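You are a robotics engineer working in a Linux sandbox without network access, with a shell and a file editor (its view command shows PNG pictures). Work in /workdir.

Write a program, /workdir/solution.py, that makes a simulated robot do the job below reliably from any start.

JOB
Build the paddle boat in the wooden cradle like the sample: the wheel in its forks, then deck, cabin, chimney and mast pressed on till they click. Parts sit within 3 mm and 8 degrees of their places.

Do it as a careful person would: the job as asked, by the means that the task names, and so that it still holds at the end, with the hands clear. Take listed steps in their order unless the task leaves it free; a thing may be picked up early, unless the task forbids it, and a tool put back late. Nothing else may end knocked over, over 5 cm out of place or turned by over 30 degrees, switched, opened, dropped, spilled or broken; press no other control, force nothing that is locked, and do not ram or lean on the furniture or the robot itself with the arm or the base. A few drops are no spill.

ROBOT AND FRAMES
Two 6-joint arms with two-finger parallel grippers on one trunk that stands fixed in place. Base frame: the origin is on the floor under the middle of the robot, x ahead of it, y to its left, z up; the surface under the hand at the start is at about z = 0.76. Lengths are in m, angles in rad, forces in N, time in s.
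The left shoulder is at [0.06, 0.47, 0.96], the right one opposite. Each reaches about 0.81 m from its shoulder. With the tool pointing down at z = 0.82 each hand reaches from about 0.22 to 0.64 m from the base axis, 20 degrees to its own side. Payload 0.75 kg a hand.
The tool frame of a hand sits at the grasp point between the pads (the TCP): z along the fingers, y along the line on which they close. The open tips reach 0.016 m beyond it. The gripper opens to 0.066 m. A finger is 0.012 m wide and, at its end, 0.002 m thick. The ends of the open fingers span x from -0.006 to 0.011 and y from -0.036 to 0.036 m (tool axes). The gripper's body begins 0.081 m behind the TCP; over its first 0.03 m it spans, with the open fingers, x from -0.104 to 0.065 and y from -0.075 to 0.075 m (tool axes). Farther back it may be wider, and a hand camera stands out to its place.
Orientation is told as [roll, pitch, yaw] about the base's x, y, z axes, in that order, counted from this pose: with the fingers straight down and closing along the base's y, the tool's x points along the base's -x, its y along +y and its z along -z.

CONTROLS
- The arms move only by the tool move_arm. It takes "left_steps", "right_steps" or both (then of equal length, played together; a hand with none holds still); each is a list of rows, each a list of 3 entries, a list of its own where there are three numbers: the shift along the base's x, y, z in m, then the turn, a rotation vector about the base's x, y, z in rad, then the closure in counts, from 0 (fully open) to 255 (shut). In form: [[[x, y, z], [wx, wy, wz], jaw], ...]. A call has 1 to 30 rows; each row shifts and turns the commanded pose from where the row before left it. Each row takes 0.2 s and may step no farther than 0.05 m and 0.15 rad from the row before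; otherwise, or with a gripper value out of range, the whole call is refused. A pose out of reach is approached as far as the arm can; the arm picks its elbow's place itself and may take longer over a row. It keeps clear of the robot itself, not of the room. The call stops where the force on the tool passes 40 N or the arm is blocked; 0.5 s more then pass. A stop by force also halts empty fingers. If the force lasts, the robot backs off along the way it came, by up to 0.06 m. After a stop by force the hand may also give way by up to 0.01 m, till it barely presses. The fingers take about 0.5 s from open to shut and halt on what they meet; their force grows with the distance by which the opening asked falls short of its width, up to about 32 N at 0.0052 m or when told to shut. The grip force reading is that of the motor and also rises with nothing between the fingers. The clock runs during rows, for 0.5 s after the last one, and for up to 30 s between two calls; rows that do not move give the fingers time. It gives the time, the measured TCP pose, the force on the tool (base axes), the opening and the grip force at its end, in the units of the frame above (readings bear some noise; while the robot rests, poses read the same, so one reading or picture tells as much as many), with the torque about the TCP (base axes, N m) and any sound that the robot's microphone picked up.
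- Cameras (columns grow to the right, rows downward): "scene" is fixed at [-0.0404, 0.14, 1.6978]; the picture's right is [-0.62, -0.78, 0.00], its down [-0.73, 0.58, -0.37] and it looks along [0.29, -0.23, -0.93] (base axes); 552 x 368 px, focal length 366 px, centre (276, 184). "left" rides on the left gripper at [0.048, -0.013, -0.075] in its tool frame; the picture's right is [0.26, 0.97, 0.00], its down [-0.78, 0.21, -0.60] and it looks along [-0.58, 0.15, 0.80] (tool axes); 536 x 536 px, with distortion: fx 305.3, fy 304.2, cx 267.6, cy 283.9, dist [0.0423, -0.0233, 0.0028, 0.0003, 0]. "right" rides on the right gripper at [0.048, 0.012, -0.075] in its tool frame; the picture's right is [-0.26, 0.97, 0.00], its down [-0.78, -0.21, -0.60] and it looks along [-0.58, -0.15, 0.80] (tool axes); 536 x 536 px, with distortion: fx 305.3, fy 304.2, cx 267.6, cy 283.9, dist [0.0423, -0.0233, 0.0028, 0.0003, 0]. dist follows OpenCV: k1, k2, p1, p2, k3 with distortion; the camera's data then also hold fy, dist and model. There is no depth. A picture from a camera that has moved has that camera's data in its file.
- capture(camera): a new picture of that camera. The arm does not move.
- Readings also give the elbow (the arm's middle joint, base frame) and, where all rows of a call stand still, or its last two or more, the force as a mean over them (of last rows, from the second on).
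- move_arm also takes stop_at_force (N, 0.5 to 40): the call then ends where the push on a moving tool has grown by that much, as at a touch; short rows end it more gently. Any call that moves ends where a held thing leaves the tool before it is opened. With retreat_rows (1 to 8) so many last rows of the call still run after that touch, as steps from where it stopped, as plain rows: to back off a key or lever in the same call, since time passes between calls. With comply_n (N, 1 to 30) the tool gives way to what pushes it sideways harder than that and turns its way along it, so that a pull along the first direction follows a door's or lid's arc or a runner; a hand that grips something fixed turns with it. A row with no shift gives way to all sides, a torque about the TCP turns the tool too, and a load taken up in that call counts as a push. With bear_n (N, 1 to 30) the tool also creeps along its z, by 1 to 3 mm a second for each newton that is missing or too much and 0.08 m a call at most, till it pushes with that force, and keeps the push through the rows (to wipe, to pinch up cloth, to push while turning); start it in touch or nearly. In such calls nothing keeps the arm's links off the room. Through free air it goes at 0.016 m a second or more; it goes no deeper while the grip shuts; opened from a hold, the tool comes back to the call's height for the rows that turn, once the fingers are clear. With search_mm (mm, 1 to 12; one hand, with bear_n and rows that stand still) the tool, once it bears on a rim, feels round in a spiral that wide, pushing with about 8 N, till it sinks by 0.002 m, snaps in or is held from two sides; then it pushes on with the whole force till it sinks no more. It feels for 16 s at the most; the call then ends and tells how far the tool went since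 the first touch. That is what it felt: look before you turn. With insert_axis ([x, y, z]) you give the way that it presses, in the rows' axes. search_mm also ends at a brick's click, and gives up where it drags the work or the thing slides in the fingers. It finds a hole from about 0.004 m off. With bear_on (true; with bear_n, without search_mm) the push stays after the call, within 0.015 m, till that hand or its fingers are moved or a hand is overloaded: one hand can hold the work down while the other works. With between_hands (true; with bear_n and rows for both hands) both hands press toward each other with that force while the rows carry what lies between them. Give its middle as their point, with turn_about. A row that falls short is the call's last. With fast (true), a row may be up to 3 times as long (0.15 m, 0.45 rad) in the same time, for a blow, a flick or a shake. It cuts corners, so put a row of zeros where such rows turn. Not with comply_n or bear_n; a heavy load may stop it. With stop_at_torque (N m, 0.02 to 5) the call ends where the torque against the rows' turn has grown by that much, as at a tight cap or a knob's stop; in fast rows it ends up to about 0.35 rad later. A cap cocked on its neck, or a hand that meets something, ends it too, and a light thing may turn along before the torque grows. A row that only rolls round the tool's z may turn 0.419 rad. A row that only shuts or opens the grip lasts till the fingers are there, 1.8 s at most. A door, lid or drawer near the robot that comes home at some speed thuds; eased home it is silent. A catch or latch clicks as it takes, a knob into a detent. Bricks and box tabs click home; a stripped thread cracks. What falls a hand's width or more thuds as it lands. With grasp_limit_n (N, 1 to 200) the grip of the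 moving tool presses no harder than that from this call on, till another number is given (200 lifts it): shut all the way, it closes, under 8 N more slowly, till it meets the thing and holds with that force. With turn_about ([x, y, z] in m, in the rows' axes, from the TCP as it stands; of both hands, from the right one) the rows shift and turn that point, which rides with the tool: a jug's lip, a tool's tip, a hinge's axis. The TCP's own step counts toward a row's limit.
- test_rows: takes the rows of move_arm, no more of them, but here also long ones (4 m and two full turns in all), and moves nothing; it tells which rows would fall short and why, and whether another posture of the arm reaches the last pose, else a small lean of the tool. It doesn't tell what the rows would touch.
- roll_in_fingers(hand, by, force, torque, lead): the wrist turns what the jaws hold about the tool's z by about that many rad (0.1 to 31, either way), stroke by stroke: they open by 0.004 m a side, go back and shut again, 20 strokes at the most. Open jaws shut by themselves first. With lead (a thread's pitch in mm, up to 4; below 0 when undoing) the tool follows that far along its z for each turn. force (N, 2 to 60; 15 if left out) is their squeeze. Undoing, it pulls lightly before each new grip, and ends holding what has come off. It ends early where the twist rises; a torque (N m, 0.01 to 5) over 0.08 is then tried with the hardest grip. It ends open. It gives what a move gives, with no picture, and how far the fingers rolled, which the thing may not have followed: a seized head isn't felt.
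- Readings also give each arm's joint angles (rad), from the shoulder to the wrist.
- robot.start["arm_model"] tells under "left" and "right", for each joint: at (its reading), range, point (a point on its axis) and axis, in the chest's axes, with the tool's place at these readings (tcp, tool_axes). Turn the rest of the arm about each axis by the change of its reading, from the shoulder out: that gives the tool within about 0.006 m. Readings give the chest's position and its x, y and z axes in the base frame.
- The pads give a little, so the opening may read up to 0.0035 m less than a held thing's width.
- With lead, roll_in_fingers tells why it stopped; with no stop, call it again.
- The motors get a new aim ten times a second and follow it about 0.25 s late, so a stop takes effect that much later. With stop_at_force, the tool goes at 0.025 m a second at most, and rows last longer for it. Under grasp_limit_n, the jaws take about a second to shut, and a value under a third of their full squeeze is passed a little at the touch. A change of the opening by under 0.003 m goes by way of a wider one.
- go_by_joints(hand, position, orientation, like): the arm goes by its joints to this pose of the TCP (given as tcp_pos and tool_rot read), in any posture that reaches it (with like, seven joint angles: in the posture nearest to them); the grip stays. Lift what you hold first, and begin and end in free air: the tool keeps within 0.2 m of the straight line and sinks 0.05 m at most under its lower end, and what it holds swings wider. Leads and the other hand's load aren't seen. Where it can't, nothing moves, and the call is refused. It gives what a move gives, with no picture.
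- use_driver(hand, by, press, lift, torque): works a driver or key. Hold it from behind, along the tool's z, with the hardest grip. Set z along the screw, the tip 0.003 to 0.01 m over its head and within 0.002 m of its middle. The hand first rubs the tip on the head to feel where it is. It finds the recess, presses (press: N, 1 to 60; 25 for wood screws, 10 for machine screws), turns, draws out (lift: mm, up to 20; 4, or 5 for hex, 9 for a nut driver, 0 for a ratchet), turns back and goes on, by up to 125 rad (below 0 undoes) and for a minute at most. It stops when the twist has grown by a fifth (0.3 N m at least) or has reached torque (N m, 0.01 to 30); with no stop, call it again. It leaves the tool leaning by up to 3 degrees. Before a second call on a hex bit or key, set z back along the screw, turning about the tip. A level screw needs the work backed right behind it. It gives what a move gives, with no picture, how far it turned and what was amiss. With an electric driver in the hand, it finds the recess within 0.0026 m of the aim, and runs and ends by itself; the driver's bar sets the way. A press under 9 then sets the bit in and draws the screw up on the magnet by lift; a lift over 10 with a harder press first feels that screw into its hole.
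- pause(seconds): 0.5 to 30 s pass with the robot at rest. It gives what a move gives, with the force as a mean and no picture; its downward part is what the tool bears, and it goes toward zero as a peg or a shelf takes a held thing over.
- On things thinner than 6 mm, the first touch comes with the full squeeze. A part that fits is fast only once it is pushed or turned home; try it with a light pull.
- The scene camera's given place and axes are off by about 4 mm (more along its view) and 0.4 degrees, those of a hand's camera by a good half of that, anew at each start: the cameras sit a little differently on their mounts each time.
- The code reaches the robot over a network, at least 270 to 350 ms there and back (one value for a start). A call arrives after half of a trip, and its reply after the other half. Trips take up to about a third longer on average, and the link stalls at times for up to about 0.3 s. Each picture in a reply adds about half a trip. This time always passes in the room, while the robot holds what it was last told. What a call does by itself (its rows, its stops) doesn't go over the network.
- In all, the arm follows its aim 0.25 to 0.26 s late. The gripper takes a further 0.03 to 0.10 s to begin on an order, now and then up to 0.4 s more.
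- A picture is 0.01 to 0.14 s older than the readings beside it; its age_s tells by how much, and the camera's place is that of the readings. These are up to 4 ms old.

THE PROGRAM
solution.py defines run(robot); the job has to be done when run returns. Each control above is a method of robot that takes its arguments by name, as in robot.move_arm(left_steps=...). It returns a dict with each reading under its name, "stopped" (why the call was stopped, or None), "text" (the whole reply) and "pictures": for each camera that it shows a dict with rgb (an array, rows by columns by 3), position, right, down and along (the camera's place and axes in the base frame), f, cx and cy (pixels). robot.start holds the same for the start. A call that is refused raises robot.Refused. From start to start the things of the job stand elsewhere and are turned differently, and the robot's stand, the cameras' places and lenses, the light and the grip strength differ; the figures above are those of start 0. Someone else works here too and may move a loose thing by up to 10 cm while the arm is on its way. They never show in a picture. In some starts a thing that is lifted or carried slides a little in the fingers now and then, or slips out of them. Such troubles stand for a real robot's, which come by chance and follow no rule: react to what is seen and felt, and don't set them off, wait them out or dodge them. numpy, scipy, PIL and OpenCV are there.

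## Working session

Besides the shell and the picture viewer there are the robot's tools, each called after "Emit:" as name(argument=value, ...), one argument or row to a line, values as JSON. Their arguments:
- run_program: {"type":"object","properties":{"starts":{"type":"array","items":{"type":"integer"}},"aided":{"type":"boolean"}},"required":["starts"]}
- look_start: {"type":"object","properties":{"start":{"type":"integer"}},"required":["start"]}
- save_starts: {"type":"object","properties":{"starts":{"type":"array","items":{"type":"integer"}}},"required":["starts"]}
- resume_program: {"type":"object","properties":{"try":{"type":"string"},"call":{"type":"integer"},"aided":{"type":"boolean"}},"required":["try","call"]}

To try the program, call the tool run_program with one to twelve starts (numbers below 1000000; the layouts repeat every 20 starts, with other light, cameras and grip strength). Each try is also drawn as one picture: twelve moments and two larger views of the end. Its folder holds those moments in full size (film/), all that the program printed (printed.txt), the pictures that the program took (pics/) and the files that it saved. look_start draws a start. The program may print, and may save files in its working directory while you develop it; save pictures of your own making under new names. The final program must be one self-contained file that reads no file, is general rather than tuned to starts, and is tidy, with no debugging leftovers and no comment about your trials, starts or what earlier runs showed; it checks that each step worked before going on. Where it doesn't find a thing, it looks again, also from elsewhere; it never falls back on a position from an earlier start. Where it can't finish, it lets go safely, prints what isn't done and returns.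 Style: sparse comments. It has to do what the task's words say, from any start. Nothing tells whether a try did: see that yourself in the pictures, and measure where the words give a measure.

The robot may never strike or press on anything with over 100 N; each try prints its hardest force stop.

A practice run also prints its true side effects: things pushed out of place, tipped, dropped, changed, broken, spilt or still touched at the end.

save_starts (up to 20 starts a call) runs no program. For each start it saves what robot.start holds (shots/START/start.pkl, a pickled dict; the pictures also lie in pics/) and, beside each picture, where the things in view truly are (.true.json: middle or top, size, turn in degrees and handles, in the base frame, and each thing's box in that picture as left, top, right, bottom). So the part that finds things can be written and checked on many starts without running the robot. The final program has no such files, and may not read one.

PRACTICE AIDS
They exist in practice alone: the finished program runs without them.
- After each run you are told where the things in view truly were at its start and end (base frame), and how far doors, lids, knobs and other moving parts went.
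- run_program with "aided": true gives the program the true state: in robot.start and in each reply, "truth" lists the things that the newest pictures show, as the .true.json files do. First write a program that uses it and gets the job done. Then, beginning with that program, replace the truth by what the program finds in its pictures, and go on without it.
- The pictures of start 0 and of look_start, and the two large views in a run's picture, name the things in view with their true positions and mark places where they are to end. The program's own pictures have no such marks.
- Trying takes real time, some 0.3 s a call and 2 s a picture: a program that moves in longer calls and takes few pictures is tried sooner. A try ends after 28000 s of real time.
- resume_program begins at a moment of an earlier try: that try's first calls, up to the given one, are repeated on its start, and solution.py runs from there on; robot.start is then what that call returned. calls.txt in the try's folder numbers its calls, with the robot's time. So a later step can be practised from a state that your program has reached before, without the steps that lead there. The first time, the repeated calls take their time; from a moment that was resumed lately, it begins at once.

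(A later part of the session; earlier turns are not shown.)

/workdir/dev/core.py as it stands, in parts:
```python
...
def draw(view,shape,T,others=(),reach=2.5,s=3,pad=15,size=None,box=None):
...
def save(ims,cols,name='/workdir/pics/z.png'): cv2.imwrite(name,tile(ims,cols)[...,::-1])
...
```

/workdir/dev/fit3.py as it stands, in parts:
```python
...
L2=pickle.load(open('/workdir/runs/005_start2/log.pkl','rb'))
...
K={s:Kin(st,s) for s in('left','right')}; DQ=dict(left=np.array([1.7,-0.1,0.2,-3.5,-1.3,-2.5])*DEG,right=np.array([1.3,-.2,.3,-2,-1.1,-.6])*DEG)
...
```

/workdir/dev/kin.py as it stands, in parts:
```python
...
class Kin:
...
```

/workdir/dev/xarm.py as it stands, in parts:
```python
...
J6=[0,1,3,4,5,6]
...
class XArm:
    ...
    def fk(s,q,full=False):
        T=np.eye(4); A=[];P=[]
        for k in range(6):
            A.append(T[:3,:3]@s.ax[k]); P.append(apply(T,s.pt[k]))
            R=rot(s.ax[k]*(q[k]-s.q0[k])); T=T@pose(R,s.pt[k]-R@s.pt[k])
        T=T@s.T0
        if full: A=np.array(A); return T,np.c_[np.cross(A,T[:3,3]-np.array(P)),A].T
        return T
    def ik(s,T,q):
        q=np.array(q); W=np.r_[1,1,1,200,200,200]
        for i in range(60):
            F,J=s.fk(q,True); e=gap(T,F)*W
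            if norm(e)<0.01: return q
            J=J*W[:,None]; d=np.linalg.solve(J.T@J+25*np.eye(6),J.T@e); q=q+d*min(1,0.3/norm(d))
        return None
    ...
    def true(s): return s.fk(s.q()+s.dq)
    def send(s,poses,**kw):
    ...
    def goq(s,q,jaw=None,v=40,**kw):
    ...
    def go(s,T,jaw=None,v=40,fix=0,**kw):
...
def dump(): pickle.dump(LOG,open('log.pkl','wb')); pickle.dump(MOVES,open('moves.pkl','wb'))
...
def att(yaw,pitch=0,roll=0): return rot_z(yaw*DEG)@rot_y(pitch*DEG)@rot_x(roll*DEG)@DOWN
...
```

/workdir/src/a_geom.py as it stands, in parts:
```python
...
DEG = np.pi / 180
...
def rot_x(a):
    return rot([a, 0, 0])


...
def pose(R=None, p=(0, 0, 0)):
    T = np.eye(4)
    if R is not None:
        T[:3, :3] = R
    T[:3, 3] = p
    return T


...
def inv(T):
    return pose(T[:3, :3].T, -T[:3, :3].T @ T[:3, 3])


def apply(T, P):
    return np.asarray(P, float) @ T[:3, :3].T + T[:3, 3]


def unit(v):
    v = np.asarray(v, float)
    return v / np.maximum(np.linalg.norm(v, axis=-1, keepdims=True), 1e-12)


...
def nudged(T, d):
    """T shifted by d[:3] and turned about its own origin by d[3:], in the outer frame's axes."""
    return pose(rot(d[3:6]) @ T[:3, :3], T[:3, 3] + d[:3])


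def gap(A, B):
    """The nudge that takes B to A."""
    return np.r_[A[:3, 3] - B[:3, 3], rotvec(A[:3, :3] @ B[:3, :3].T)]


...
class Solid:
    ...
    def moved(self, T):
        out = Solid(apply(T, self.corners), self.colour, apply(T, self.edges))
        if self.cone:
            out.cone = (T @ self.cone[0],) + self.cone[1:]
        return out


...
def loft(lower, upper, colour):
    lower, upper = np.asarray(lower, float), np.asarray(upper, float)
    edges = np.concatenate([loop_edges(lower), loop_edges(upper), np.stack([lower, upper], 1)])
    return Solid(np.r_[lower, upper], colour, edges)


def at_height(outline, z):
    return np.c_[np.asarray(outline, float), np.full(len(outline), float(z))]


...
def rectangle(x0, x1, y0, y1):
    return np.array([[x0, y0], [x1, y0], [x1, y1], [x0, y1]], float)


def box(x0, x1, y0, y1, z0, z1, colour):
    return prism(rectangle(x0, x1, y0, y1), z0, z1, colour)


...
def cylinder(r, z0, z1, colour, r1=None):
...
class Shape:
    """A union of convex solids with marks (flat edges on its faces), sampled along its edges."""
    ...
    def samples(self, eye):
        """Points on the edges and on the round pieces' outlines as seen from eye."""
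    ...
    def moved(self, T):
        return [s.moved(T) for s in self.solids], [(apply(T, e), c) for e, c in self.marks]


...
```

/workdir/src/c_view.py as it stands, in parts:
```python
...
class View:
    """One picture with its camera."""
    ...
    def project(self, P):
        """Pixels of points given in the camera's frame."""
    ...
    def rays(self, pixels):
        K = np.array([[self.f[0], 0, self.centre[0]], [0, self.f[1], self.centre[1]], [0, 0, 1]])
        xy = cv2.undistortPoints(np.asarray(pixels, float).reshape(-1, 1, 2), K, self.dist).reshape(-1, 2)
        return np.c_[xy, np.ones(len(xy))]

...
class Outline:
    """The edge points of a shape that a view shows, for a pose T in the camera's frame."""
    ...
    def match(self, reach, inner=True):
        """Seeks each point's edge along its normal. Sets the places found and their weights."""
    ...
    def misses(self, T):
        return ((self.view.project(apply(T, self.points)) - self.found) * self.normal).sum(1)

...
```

View /workdir/pics/z.png

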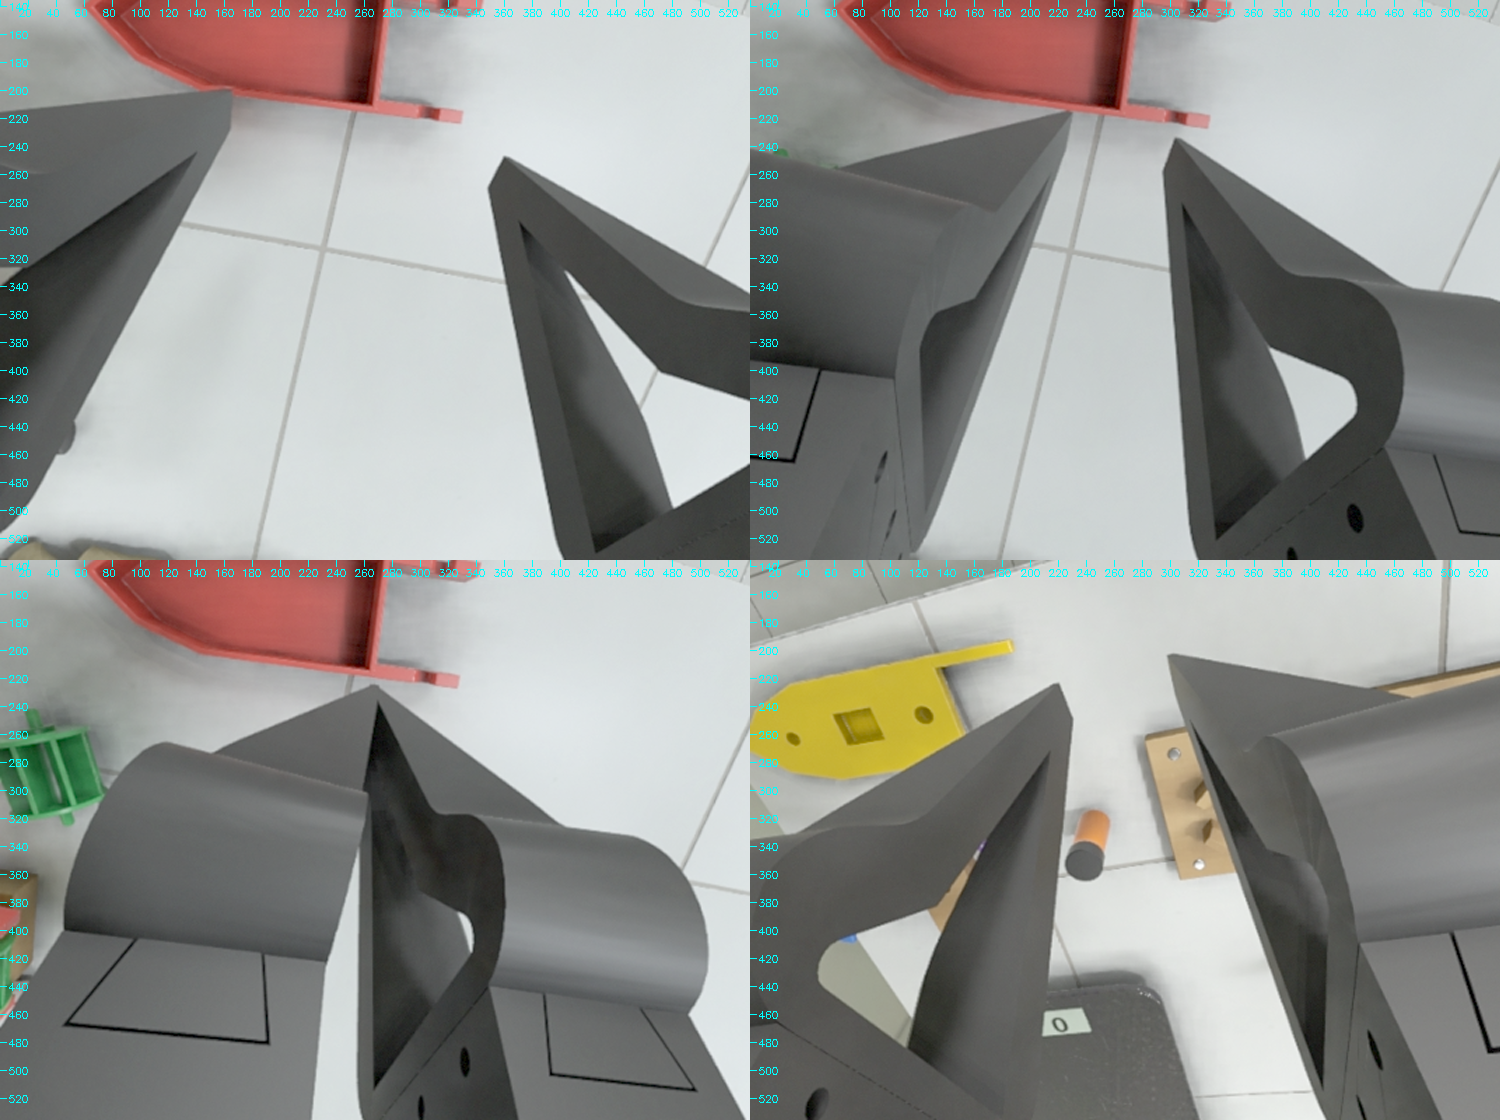

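View /workdir/pics/z2.png

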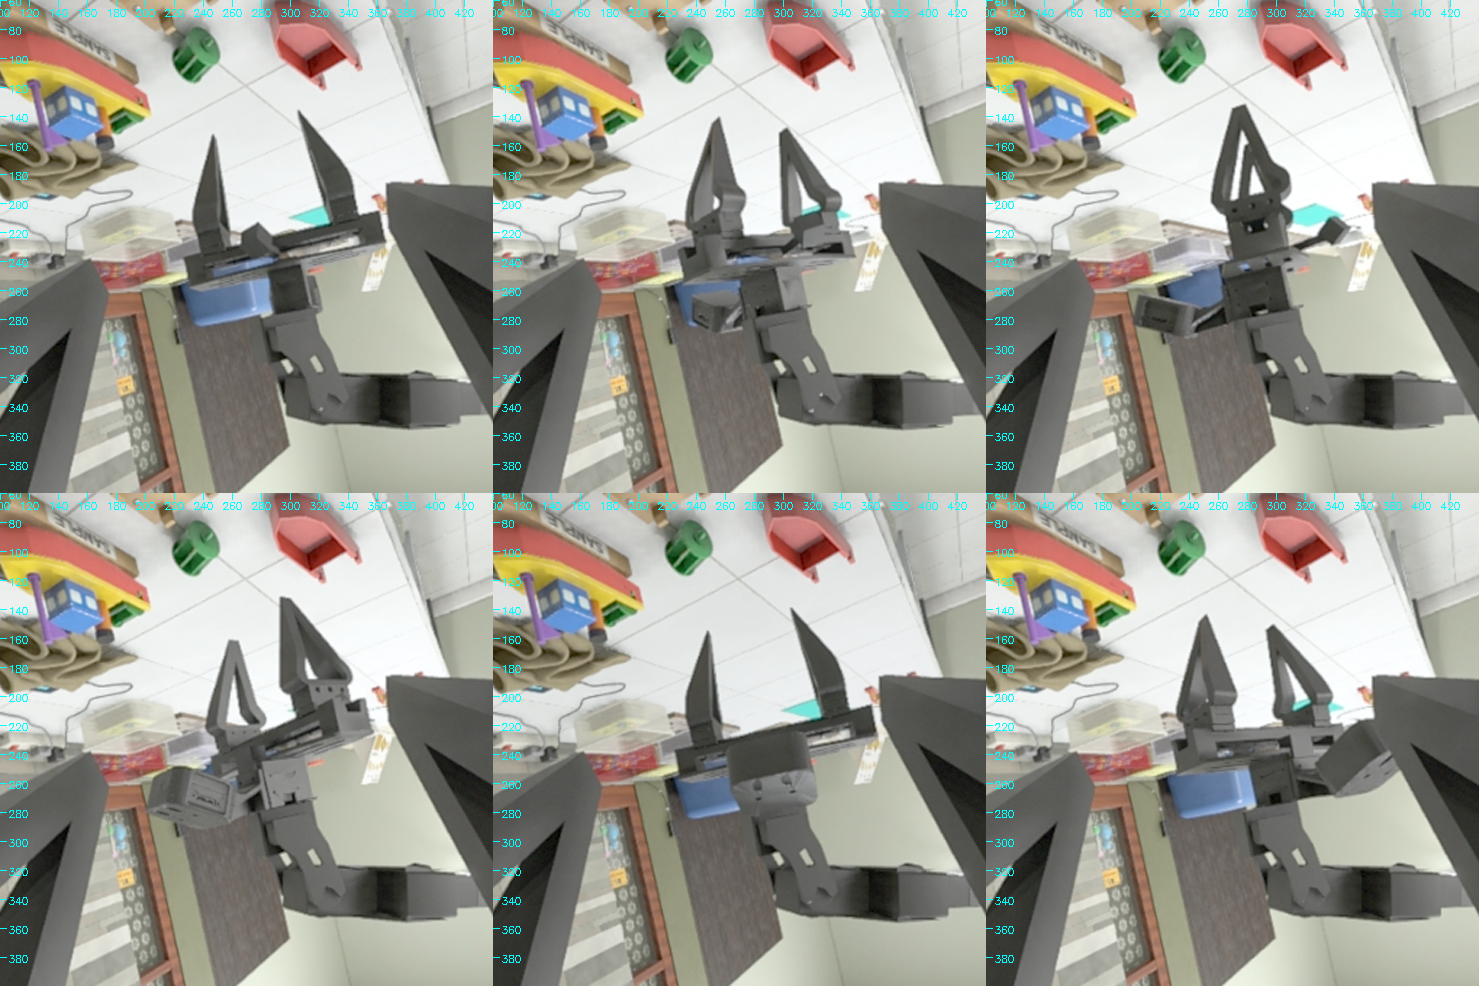

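```bash
cd /workdir/dev; cat > fing0.py <<'E'
from fit3 import *
def camX(l,side): 
    q=np.array(l['r'][side+'_joint angles'])[J6]; return inv(K[side].fk(q))@View(l['pic']).given
X=camX(L2[12],'left'); v=View(L2[12]['pic']); print(X); print(camX(L2[19],'right'))
def px(x,y,cell):
    return ((x-cell[0]*750)/1.4, (y-cell[1]*560)/1.4+136)
Xl=nudged(X,np.r_[3.25,.27,-2.4,0,0,0])
def onplane(uv,y):
    d=Xl[:3,:3]@v.rays([uv])[0]; return Xl[:3,3]+d*(y-Xl[1,3])/d[1]
for n,(x,y) in dict(tipa=(505,156),tipb=(488,188),holetip=(520,222),c=(692,303),holeb=(595,552),back=(555,545)).items(): print(66,n,onplane(px(x,y,(0,0)),33))
for n,(x,y) in dict(tipa=(1177,138),tipb=(1163,172),holetip=(1182,205),c=(1290,272),bump0=(1350,280),bump1=(1385,305),bump2=(1403,365),bump3=(1385,445),base=(1430,558),holeb=(1217,540),back=(1190,520),back2=(1205,558),hole1=(1270,347),hole2=(1355,400)).items(): print(25,n,onplane(px(x,y,(1,0)),12.55))
# outer points by stereo between width 25 and 0
def tri(a,wa,b,wb,sg):
    o=[Xl[:3,3]-[0,sg*wa/2,0],Xl[:3,3]-[0,sg*wb/2,0]]; d=[unit(Xl[:3,:3]@v.rays([u])[0]) for u in(a,b)]
    A=sum(np.eye(3)-np.outer(k,k) for k in d); return np.linalg.solve(A,sum((np.eye(3)-np.outer(k,k))@p for k,p in zip(d,o)))
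print(tri(px(820,369,(1,0)),25.1,px(137,939,(0,1)),0,-1),tri(px(795,461,(1,0)),25.1,px(269,1043,(0,1)),0,-1))
def onx(uv,P,n,sgw):
    d=Xl[:3,:3]@v.rays([uv])[0]; return Xl[:3,3]+d*((P-Xl[:3,3])@n)/(d@n)
E
python fing0.py
```

```text
[[  0.3  -0.8  -0.6  48.1]
 [  1.    0.2   0.2 -11.7]
 [ -0.   -0.6   0.8 -74.8]
 [  0.    0.    0.    1. ]]
[[ -0.3  -0.8  -0.6  46.9]
 [  1.   -0.2  -0.2  12.9]
 [ -0.   -0.6   0.8 -74.9]
 [  0.    0.    0.    1. ]]
66 tipa [ 8.7 33.  14.8]
66 tipb [-1.4 33.  15.1]
66 holetip [ 4.2 33.  -5.8]
66 c [ 23.8  33.  -44.1]
66 holeb [ -7.5  33.  -58.7]
66 back [-15.8  33.  -55.8]
25 tipa [ 9.2 12.6 13.4]
25 tipb [-1.3 12.6 14.5]
25 holetip [ 5.5 12.6 -8.5]
25 c [ 25.6  12.6 -46.4]
25 bump0 [ 31.5  12.6 -52.8]
25 bump1 [ 33.   12.6 -56.6]
25 bump2 [ 31.7  12.6 -60.5]
25 bump3 [ 27.2  12.5 -63.6]
25 base [ 26.7  12.6 -69.3]
25 holeb [ -0.7  12.6 -60.9]
25 back [ -7.8  12.6 -57. ]
25 back2 [ -4.6  12.6 -61.5]
25 hole1 [ 18.7  12.6 -50.4]
25 hole2 [ 26.4  12.6 -60.1]
[-38.1 -37.3 -27.4] [ 21.4 -10.2 -65.9]
```

```bash
cd /workdir/dev; cat > fing1.py <<'E'
from fit3 import *
from fing0 import camX
FING=dict(zt=15,xa=9,xb=-1.3,t0=1.0,zc=-45,xc=24.5,xe=-12,t1=14,xk=26,zk=-57,rk=6.5,xf=27,zb=-56,xh=4.8,zh=-7,xh1=18.7,xh2=-4,xe2=-12)
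def fingers(p,w,like=None):
    S=[];M=[]
    for sg in(1,-1):
        y=lambda t: sg*(w/2+t)
        a=at_height(rectangle(p['xb'],p['xa'],y(0),y(p['t0'])),p['zt']); b=at_height(rectangle(p['xe'],p['xc'],y(0),y(p['t1'])),p['zc'])
        s=loft(b,a,BLACK); s.edges=s.edges[4:]; S.append(s)
        for s in(cylinder(p['rk'],0,p['t1'],BLACK).moved(pose(rot_x(-sg*np.pi/2),(p['xk'],y(0),p['zk']))),):
            S.append(s)
        s=box(p['xe2'],p['xc'],y(0),y(p['t1']),-60,p['zc'],BLACK); s.edges=s.edges[:0]; S.append(s)
        s=box(-4,p['xf'],y(0),y(p['t1']),-81,-60,BLACK); s.edges=s.edges[:0]; S.append(s)
    return Shape(S,M,step=1.5,like=like)
def joint2(groups,p,free,reaches):
    p=dict(p); n=len(free)
    for reach in reaches:
        cache={}; N=n+7*len(groups); Js=[];rs=[];ws=[]
        for j,g in enumerate(groups):
          T=inv(g['X'])
          for v,w in g['views']:
            w=round(w,0) if w>60 else w
            if w not in cache:
                s=fingers(p,w); cache[w]=(s,[fingers({**p,k:p[k]+0.02},w,s) for k in free])
            s,ds=cache[w]
            ln=Outline(v,s,T).match(reach,False); eye=g['X'][:3,3]
            r=ln.misses(T)+g['sw']*ln.rim; J=np.zeros((len(r),N)); J[:,n+7*j+6]=ln.rim
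            for k in range(6):
                e=np.zeros(6); e[k]=1e-3 if k<3 else 1e-5
                J[:,n+7*j+k]=(ln.misses(inv(nudged(g['X'],e)))-ln.misses(T))/e[k]
            for k,d in enumerate(ds):
                J[:,k]=((v.project(apply(T,d.samples(eye)[0][ln.index]))-ln.uv)*ln.normal).sum(1)/0.02
            Js.append(J);rs.append(r);ws.append(ln.weight*ln.rim*(ln.points[:,2]>(-48 if reach<5 else -70)))
        J=np.concatenate(Js);r=np.concatenate(rs);w0=np.concatenate(ws); d=np.zeros(N)
        P=np.r_[np.ones(n)/9,np.concatenate([np.r_[np.ones(3)/g.get('t',2.3)**2,np.ones(3)/(g.get('r',.22)*DEG)**2,1/0.2**2] for g in groups])]
        x0=np.r_[np.zeros(n),np.concatenate([np.r_[gap(g['X'],g['X0']),g['sw']] for g in groups])]
        for it in range(5):
            e=r+J@d; w=w0/(1+(e/max(0.7,reach/2))**2)**2/max(1,reach/3)**2
            H=J.T@(J*w[:,None])+np.diag(P); d=-np.linalg.solve(H,J.T@(w*r)+P*x0)
        for k,key in enumerate(free): p[key]+=d[k]
        for j,g in enumerate(groups): g['X']=nudged(g['X'],d[n+7*j:n+7*j+6]); g['sw']+=d[n+7*j+6]
    sd=np.sqrt(np.diag(np.linalg.inv(H)))
    print(' '.join(f'{k}={p[k]:.2f}({sd[i]:.2f})' for i,k in enumerate(free)),'rms',np.sqrt((w*e*e).sum()/w.sum()).round(2))
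    return p
if __name__=='__main__':
    G=[]
    for side,idx,off in(('left',range(12,17),[3.25,.27,-2.4]),('right',range(19,24),[-1.45,.68,1.3])):
        X=camX(L2[idx[0]],side); G.append(dict(X0=X,X=nudged(X,np.r_[off,0,0,0]),sw=0,views=[(View(L2[i]['pic']),L2[i]['r'][side+'_gripper_width']*1000) for i in idx]))
    p=joint2(G,FING,['zt','xa','xb','t0','xc','xe','t1','xk','zk','rk'],(25,20,15,12,8,6,6,4,4,3,2,2))
    for g in G: print(gap(g['X'],g['X0'])*[1,1,1,57,57,57],g['sw'])
    save([draw(G[a]['views'][b][0],fingers(p,G[a]['views'][b][1]),inv(G[a]['X']),s=1.4,box=(0,136,536,536)) for a,b in((0,0),(0,3),(1,1),(1,4))],2)
    pickle.dump(p,open('fing.pkl','wb'))
E
sed -i 's/^X=camX/if __name__!="__main__": raise_=1\nX=camX/' fing0.py; python fing1.py | tail -3
```

```text
25 hole1 [ 18.7  12.6 -50.4]
25 hole2 [ 26.4  12.6 -60.1]
[-38.1 -37.3 -27.4] [ 21.4 -10.2 -65.9]Traceback (most recent call last):
  File "/workdir/dev/fing1.py", line 49, in <module>
    p=joint2(G,FING,['zt','xa','xb','t0','xc','xe','t1','xk','zk','rk'],(25,20,15,12,8,6,6,4,4,3,2,2))
  File "/workdir/dev/fing1.py", line 24, in joint2
    s=fingers(p,w); cache[w]=(s,[fingers({**p,k:p[k]+0.02},w,s) for k in free])
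                                 ~~~~~~~^^^^^^^^^^^^^^^^^^^^^^^
  File "/workdir/dev/fing1.py", line 14, in fingers
    return Shape(S,M,step=1.5,like=like)
  File "/workdir/src/a_geom.py", line 172, in __init__
    index = np.repeat(np.arange(len(edges)), self.counts)
    return _wrapfunc(a, 'repeat', repeats, axis=axis)
    return bound(*args, **kwds)
ValueError: operands could not be broadcast together with shape (144,) (96,)
```

View /workdir/pics/z.png

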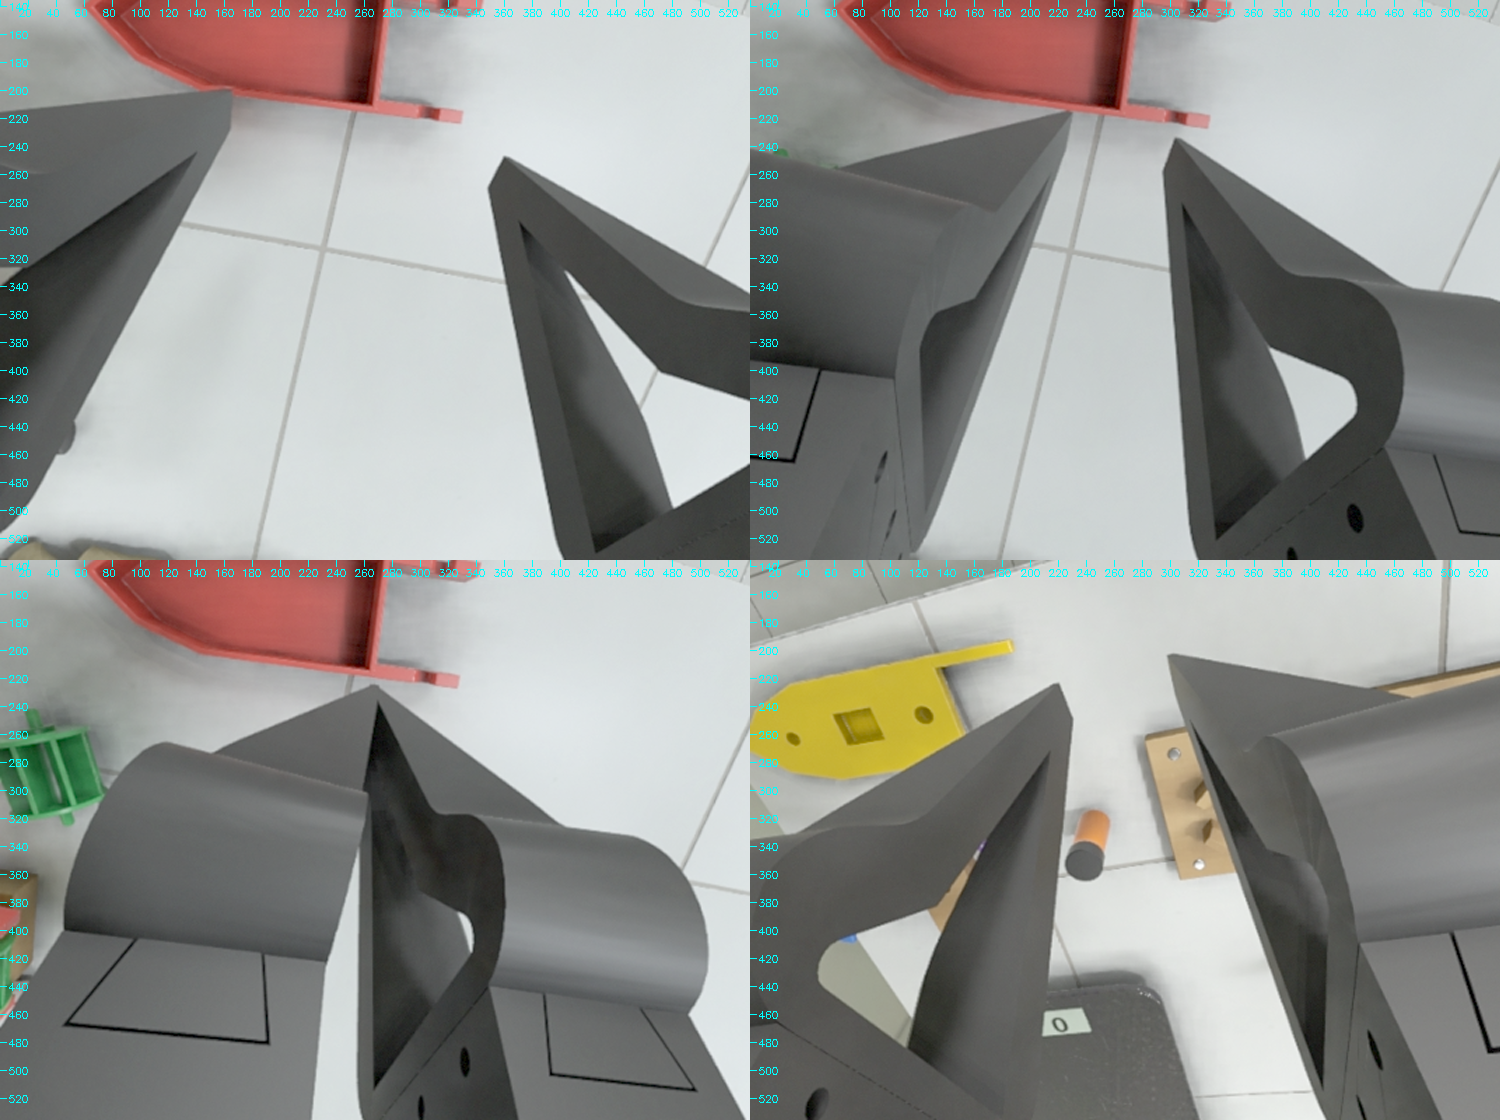

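```bash
cd /workdir/dev; python - <<'E'
import re
s=open('fing1.py').read()
s=s.replace("from fing0 import camX\n","""def camX(l,side):
    q=np.array(l['r'][side+'_joint angles'])[J6]; return inv(K[side].fk(q))@View(l['pic']).given
""")
s=s.replace("xe2=-12)","xe2=-12,i0=0,i1=2,xi=0)")
s=s.replace("y(0),y(p['t0']))","y(p['i0']),y(p['t0']))").replace("rectangle(p['xe'],p['xc'],y(0),y(p['t1']))","rectangle(p['xe'],p['xc'],y(p['i1']),y(p['t1']))")
s=s.replace("cylinder(p['rk'],0,p['t1'],BLACK)","cylinder(p['rk'],p['i1'],p['t1'],BLACK)").replace("p['xc'],y(0),y(p['t1']),-60","p['xc'],y(p['i1']),y(p['t1']),-60").replace("p['xf'],y(0),","p['xf'],y(p['i1']),")
s=s.replace("p=joint2(G,FING,['zt','xa','xb','t0','xc','xe','t1','xk','zk','rk'],(25,20,15,12,8,6,6,4,4,3,2,2))","p=FING\n    p=joint2(G,p,['zt','xa','xb','xc','xe','t1','i1'],(25,20,15,12,8,6,6,4,4,3,2,2))")
s=s.replace("(ln.points[:,2]>(-48 if reach<5 else -70))","(ln.points[:,2]>-44)")
open('fing1.py','w').write(s)
E
python fing1.py | tail -3
```

```text
zt=16.61(1.38) xa=7.61(1.12) xb=-2.53(1.12) xc=19.42(1.15) xe=-24.58(1.20) t1=29.61(0.68) i1=6.13(0.15) rms 0.26
[ 2.2 -0.1 -1.6 -0.2  0.1 -0.1] 0.18768723048393207
[-2.2  0.6  1.6  0.3 -0.1  0.1] -0.05903576297027628
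```

View /workdir/pics/z.png

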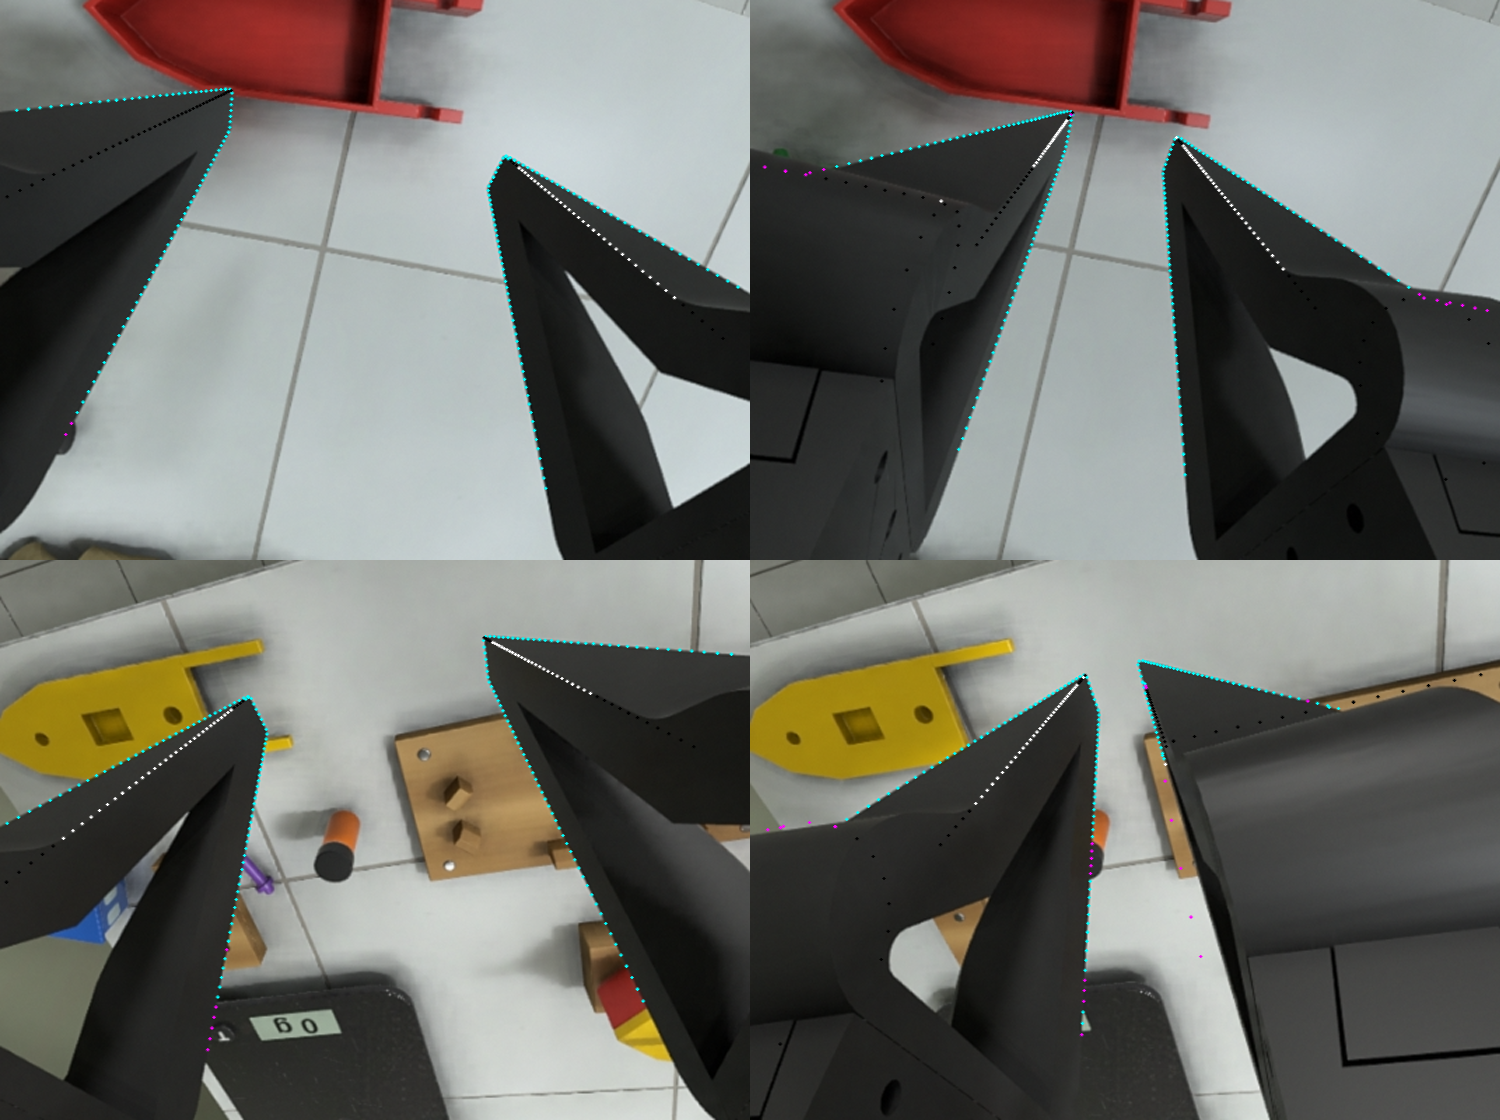

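```bash
cd /workdir/dev; cat > fing2.py <<'E'
from fing1 import *
G=[]
for side,idx,off in(('left',range(12,17),[2.2,0,-1.6]),('right',range(19,24),[-2.2,.68,1.6])):
    X=camX(L2[idx[0]],side); G.append(dict(X0=X,X=nudged(X,np.r_[off,0,0,0]),sw=0,views=[(View(L2[i]['pic']),L2[i]['r'][side+'_gripper_width']*1000) for i in idx]))
for n in range(20):
    if n==2: continue
    s=pickle.load(open(f'/workdir/shots/{n}/start.pkl','rb'))
    for side in('left','right'):
        k=Kin(s,side); v=View(s['pictures'][side]); X=inv(k.fk(np.array(s[side+'_joint angles'])[J6]))@v.given
        v.rgb=v.hsv if False else None
        G.append(dict(X0=X,X=X,sw=0,views=[(v,66.)]))
p=pickle.load(open('fing.pkl','rb'))
p=joint2(G,p,['zt'],(25,20,15,12,8,6))
p=joint2(G,p,['zt','xa','xb','xc','xe','t1','i1','t0','i0'],(6,4,4,3,2,2))
D=np.array([gap(g['X'],g['X0'])*[1,1,1,57,57,57] for g in G]); np.set_printoptions(precision=2)
print(D[0::2].mean(0),D[1::2].mean(0),D.std(0)); print(D[:2]); print(np.array([g['sw'] for g in G]))
X=np.array([g['X0'][:3,3] for g in G]); print(X[0::2].mean(0),X[0::2].std(0),X[1::2].mean(0),X[1::2].std(0))
X=np.array([g['X'][:3,3] for g in G]); print(X[0::2].mean(0),X[0::2].std(0),X[1::2].mean(0),X[1::2].std(0))
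save([draw(g['views'][0][0],fingers(p,66),inv(g['X']),s=.55,box=(0,136,536,536)) for g in G[2:22]],5)
pickle.dump(p,open('fing2.pkl','wb'))
E
time python fing2.py
```

```text
zt=16.38(0.13) rms 0.28
zt=16.32(0.39) xa=8.19(0.36) xb=-1.75(0.37) xc=20.39(0.37) xe=-23.63(0.39) t1=28.63(0.29) i1=5.99(0.07) t0=1.78(0.11) i0=0.01(0.05) rms 0.17
[ 0.44 -0.38  0.16 -0.1   0.02 -0.06] [-0.44  0.26 -0.16 -0.01 -0.02  0.06] [2.21 1.41 2.5  0.11 0.11 0.15]
[[ 2.88  0.01 -2.06 -0.11  0.24 -0.04]
 [-1.49  0.51  1.21  0.2  -0.03  0.05]]
[ 0.07 -0.11  0.07 -0.03 -0.01  0.04 -0.07  0.01  0.02  0.02 -0.02  0.03 -0.03  0.04  0.01 -0.04 -0.05  0.02  0.   -0.03 -0.03  0.01 -0.03  0.02 -0.01  0.02 -0.    0.04
 -0.02  0.02 -0.06  0.03 -0.01 -0.02  0.02  0.05 -0.07  0.06  0.   -0.02]
[ 47.63 -12.42 -75.09] [0.81 0.63 0.2 ] [ 47.53  12.47 -74.91] [0.65 0.71 0.33]
[ 48.07 -12.8  -74.93] [2.11 1.16 2.7 ] [ 47.08  12.74 -75.07] [1.92 1.36 2.44]
real	0m7.409s
user	0m9.439s
sys	0m0.720s
```

View /workdir/pics/z.png

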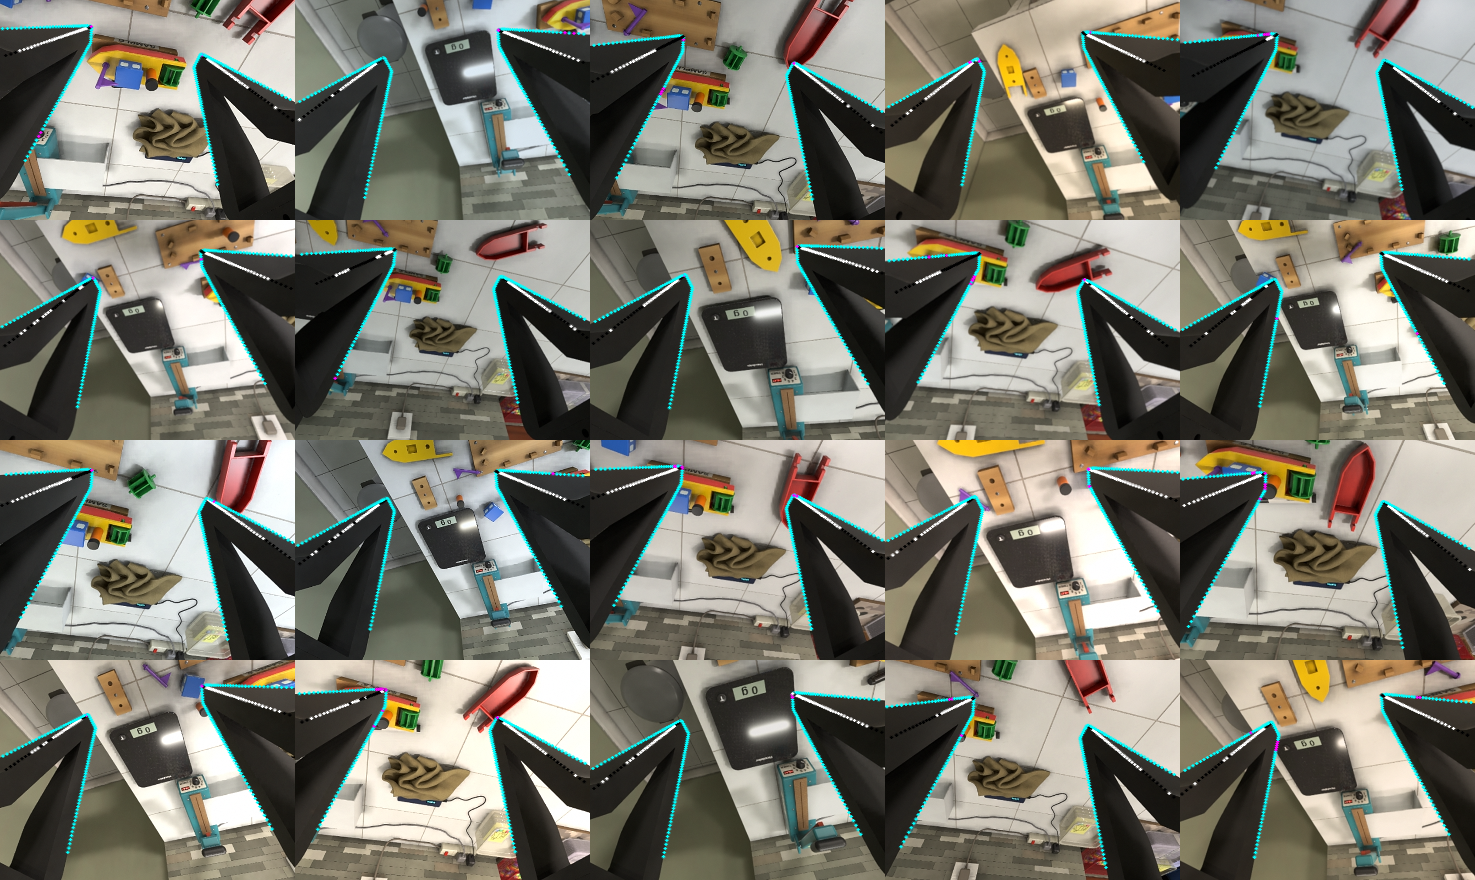

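```bash
cd /workdir/dev; cat > fr1.py <<'E'
from fit3 import *
M=pickle.load(open('/workdir/runs/005_start2/moves.pkl','rb'))
np.set_printoptions(precision=1,suppress=True,linewidth=200)
for side in('left',):
    m=[x for x in M if x['side']==side]
    for a,b in zip(m[11:36],m[12:37]):
        print((b['qa']-a['qa'])*1000,(b['q']-a['q'])*1000,(b['qa']-b['q'])*1000,np.array(b['r'][side+'_force']))
E
python fr1.py; sed -n 1,12p ../runs/005_start2/calls.txt
```

```text
[ -235.4  -375.    455.4   430.9  -117.9 -1278.6] [ -232.  -332.   426.   428.  -109. -1279.] [ -4.9 -35.4  10.4   3.7 -12.7  -4.9] [ 14.9 -13.9   0.8]
[  50.7  -61.2  149.8 -122.5 -213.4 -727.1] [  42.  -63.  155. -117. -214. -730.] [  3.8 -33.6   5.1  -1.9 -12.1  -1.9] [ 13.6 -13.5   0. ]
[30. 30. 30. 30. 30. 30.] [28. -1. 32. 26. 29. 19.] [  5.8  -2.6   3.1   2.1 -11.1   9.1] [ 4.9 -4.   1.4]
[-10. -10. -10. -10. -10. -10.] [ -3.   0.   1.  -2. -14.  -3.] [ -1.2 -12.6  -7.9  -5.9  -7.1   2.1] [ 6.9 -9.   1.2]
[-8. -8. -8. -8. -8. -8.] [-9.  0.  0. -8. -8. -7.] [ -0.2 -20.6 -15.9  -5.9  -7.1   1.1] [ 2.  -2.9 -2.6]
[-6. -6. -6. -6. -6. -6.] [-7.  0. -7. -4. -5. -5.] [  0.8 -26.6 -14.9  -7.9  -8.1   0.1] [-1.7  1.4 -5.6]
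[-6. -6. -6. -6. -6. -6.] [ -5.   0. -15.  -9.  -2.  -5.] [ -0.2 -32.6  -5.9  -4.9 -12.1  -0.9] [ 2.8 -3.3 -3.2]
[-6. -6. -6. -6. -6. -6.] [-7. -6. -9. -3. -5. -6.] [  0.8 -32.6  -2.9  -7.9 -13.1  -0.9] [ 5.3 -6.2 -3.1]
[-6. -6. -6. -6. -6. -6.] [-4. -1. -7. -7. -7. -8.] [ -1.2 -37.6  -1.9  -6.9 -12.1   1.1] [ 3.1 -3.2 -3.3]
[-8. -8. -8. -8. -8. -8.] [ -9.  -6. -14. -11.   0.  -7.] [ -0.2 -39.6   4.1  -3.9 -20.1   0.1] [ 0.6 -0.5 -4.8]
[-10. -10. -10. -10. -10. -10.] [ -8.  -7. -14.  -8. -11.  -7.] [ -2.2 -42.6   8.1  -5.9 -19.1  -2.9] [-2.4  1.6 -5.8]
[4. 4. 4. 4. 4. 4.] [-2. -1.  0.  0. -2.  0.] [  3.8 -37.6  12.1  -1.9 -13.1   1.1] [ 9.4 -8.6 -1.3]
[4. 4. 4. 4. 4. 4.] [0. 0. 5. 7. 0. 0.] [  7.8 -33.6  11.1  -4.9  -9.1   5.1] [ 12.7 -12.4   1.6]
[4. 4. 4. 4. 4. 4.] [ 7.  0. 11.  0.  0.  5.] [  4.8 -29.6   4.1  -0.9  -5.1   4.1] [11.2 -9.8  0.7]
[4. 4. 4. 4. 4. 4.] [ 3. -2.  0.  1.  7.  2.] [  5.8 -23.6   8.1   2.1  -8.1   6.1] [ 10.9 -10.3   1.4]
[4. 4. 4. 4. 4. 4.] [6. 0. 3. 6. 2. 3.] [  3.8 -19.6   9.1   0.1  -6.1   7.1] [ 8.3 -6.2  1.1]
[4. 4. 4. 4. 4. 4.] [ 7.  0.  2.  1. 12.  7.] [  0.8 -15.6  11.1   3.1 -14.1   4.1] [-1.1  0.5 -1. ]
[4. 4. 4. 4. 4. 4.] [0. 0. 4. 7. 0. 0.] [  4.8 -11.6  11.1   0.1 -10.1   8.1] [ 6. -6.  3.]
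[4. 4. 4. 4. 4. 4.] [5. 0. 1. 6. 6. 4.] [  3.8  -7.6  14.1  -1.9 -12.1   8.1] [ 3.4 -0.5  2.6]
[4. 4. 4. 4. 4. 4.] [7. 0. 7. 0. 1. 7.] [ 0.8 -3.6 11.1  2.1 -9.1  5.1] [ 2.4 -1.   3.1]
[4. 4. 4. 4. 4. 4.] [2. 0. 5. 8. 2. 5.] [ 2.8  0.4 10.1 -1.9 -7.1  4.1] [ 3.1 -1.3  3.4]
[4. 4. 4. 4. 4. 4.] [ 1.  0. 13.  4.  3.  2.] [ 5.8  4.4  1.1 -1.9 -6.1  6.1] [ 3.8 -2.   3. ]
[4. 4. 4. 4. 4. 4.] [6. 2. 1. 2. 2. 3.] [ 3.8  6.4  4.1  0.1 -4.1  7.1] [ 1.9 -2.2  2.7]
[-515.5 -212.6  418.3   94.2   72.6  237.5] [-500. -182.  421.   92.   68.  246.] [-11.7 -24.2   1.5   2.3   0.5  -1.5] [12.4 -4.2 -2.1]
[0. 0. 0. 0. 0. 0.] [-1. -2.  0.  0.  0.  0.] [-10.7 -22.2   1.5   2.3   0.5  -1.5] [12.1 -5.4 -2.9]
1 2.1 s move_arm
2 4.0 s move_arm
3 5.8 s move_arm
4 6.1 s capture
5 8.2 s move_arm
6 8.6 s capture
7 11.4 s move_arm
8 11.8 s capture
9 14.5 s move_arm
10 14.9 s capture
11 17.4 s move_arm
12 17.7 s capture
```

```bash
cd /workdir/dev; cat > fr2.py <<'E'
from fit3 import *
M=pickle.load(open('/workdir/runs/005_start2/moves.pkl','rb'))
np.set_printoptions(precision=2,suppress=True,linewidth=200)
for side in('left','right'):
    m=[x for x in M if x['side']==side]; tau=[];lead=[]
    for x in m:
        T,A,P=K[side].fk(x['q'],True); J=np.c_[np.cross(A,T[:3,3]-P)/1000,A]
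        tau.append(J@np.r_[x['r'][side+'_force'],x['r'][side+'_ft_torque']]); lead.append(x['qa']-x['q'])
    tau=np.array(tau); lead=np.array(lead)
    step=[i for i in range(1,len(m)) if np.ptp(m[i]['qa']-m[i-1]['qa'])<1e-6 and 0<abs((m[i]['qa']-m[i-1]['qa'])[0])<.05]
    for j in range(6):
        a=np.polyfit(lead[step,j],tau[step,j],1); print(side,j,a,np.std(tau[step,j]-np.polyval(a,lead[step,j])).round(3),'tau range',np.percentile(tau[:,j],[5,50,95]))
print(M[5]['r'].keys())
E
python fr2.py; cat ../runs/005_start2/printed.txt | head -20
```

```text
left 0 [-76.63  -0.02] 0.318 tau range [-0.85 -0.09  0.43]
left 1 [-84.98  -1.84] 1.183 tau range [-2.16  0.31  2.91]
left 2 [-98.78  -1.18] 1.873 tau range [-4.13 -1.58  5.27]
left 3 [-30.91  -0.13] 0.156 tau range [-0.27  0.02  0.34]
left 4 [-119.5    -2.43] 1.038 tau range [-2.95 -0.33  3.68]
left 5 [-12.8    0.04] 0.023 tau range [-0.07 -0.01  0.06]
right 0 [-97.02   0.18] 0.695 tau range [-1.22 -0.13  0.53]
right 1 [-26.57  -0.4 ] 2.085 tau range [-2.71 -0.02  2.95]
right 2 [-32.15   0.94] 2.806 tau range [-4.23 -1.18  5.17]
right 3 [-26.8   -0.26] 0.143 tau range [-0.33 -0.03  0.25]
right 4 [-14.25  -0.94] 2.436 tau range [-3.47 -0.29  3.71]
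right 5 [-7.89 -0.01] 0.038 tau range [-0.07 -0.01  0.06]
dict_keys(['stopped', 't', 'left_tcp_pos', 'left_tool_rot', 'left_force', 'left_ft_torque', 'left_gripper_width', 'left_gripper_force', 'left_joint angles', 'left_elbow', 'right_tcp_pos', 'right_tool_rot', 'right_force', 'right_ft_torque', 'right_gripper_width', 'right_gripper_force', 'right_joint angles', 'right_elbow', "left joints allow a turn about the tool's z of", 'chest position', 'chest axes'])
   out of reach [400. 138. 864.] None
   out of reach [443. 138. 871.] None
   out of reach [370. 138. 846.] None
   out of reach [406. 110. 855.] None
   out of reach [425.  88. 864.] None
   out of reach [455.  91. 864.] None
   out of reach [412. 117. 910.] None
   out of reach [421. 157. 855.] None
   out of reach [449. 164. 864.] None
   out of reach [403. 218. 873.] None
   out of reach [396. 147. 936.] None
   out of reach [400. 100. 920.] None
hull 0.0531 20.8
wheel 0.0381 21.2
deck 0.0531 21.3
cabin 0.0329 21.0
chimney 0.0174 21.0
```

```bash
cd /workdir; cat > dev/x3.py <<'E'
def run(robot):
  np.set_printoptions(precision=1,suppress=True,linewidth=200)
  try:
    L=XArm(robot,'left',[1.44,.42,-.42,-3.47,-.87,-2.64]); R=XArm(robot,'right',[.77,-.19,.05,-1.88,-.96,-1.22])
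    R.go(pose(att(0),[300,-330,1030]))
    rng=np.random.default_rng(0)
    def seq(A,qs,tag):
        A.qa=np.array(qs[-1]); A.send([A.fk(q) for q in qs]); MOVES[-1]['tag']=tag
    for P in([428,62,850],[340,150,850]):
      L.go(pose(att(-90),np.array(P)+[0,0,60])); L.go(pose(att(-90),P),jaw=255); q0=L.qa.copy()
      for name,path in dict(
        back=lambda q,D:[q-D,q-D,q-D*.5,q,q],
        slowback=lambda q,D:[q-D,q-D,q-D*.8,q-D*.6,q-D*.4,q-D*.2,q,q],
        dither=lambda q,D:[q+D*k*(-1)**i*.7 for i,k in enumerate([1,1,.85,.7,.6,.5,.4,.3,.2,.1,0,0])]).items():
        D=np.array([.025,.065,-.04,.03,.04,.03]); E=[]
        for k in range(10):
            q=q0+rng.normal(0,.005,6); seq(L,path(q,D),name); E.append(q-L.q())
        E=np.array(E)*1000; print(P,name,'mean',E.mean(0),'sd',E.std(0))
        E=[]
        for k in range(4):
            seq(L,path(q0,D),name); E.append(q0-L.q())
        print('   same target',(np.array(E)*1000).std(0))
    L.go(pose(att(-90),[428,62,850])); L.go(pose(att(-90),[428,62,795]),fix=1); q=L.qa.copy(); aim=L.aim
    def say(tag): print(tag,L.true()[:3,3],'lead',(L.qa-L.q())*1000,'F',L.r['left_force'],L.r.get('left_mean force'),L.r['left_ft_torque'],L.r['stopped'])
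    say('hover')
    for dz in(10,20,30,45,60,80,100,0):
        T=nudged(aim,np.r_[0,0,-dz,0,0,0]); L.goq(L.ik(T,L.qa),v=8); MOVES[-1]['tag']='press'; say(dz)
    L.go(pose(att(-90),[428,62,830])); L.go(pose(att(-90),[428,62,795]),fix=1); say('hover')
    L.send([L.aim]*10,bear_n=15); say('bear'); print(L.r['text'])
    L.send([L.aim]*2); say('after')
    L.go(pose(att(-90),[428,62,830])); say('up'); L.go(pose(att(-90),[428,62,795]),fix=1); say('hover')
    L.go(pose(att(-90),[428,62,740]),v=5,stop_at_force=8); say('touch'); print(L.r['text'])
    L.send([L.aim]*2); say('after')
    L.send([nudged(L.aim,np.r_[0,0,k*20,0,0,0]) for k in(1,2,3,4,4)]); say('up 80')
  finally: dump()
E
cat src/a_geom.py dev/xarm.py dev/x3.py > solution.py
```

```text
(no output)
```

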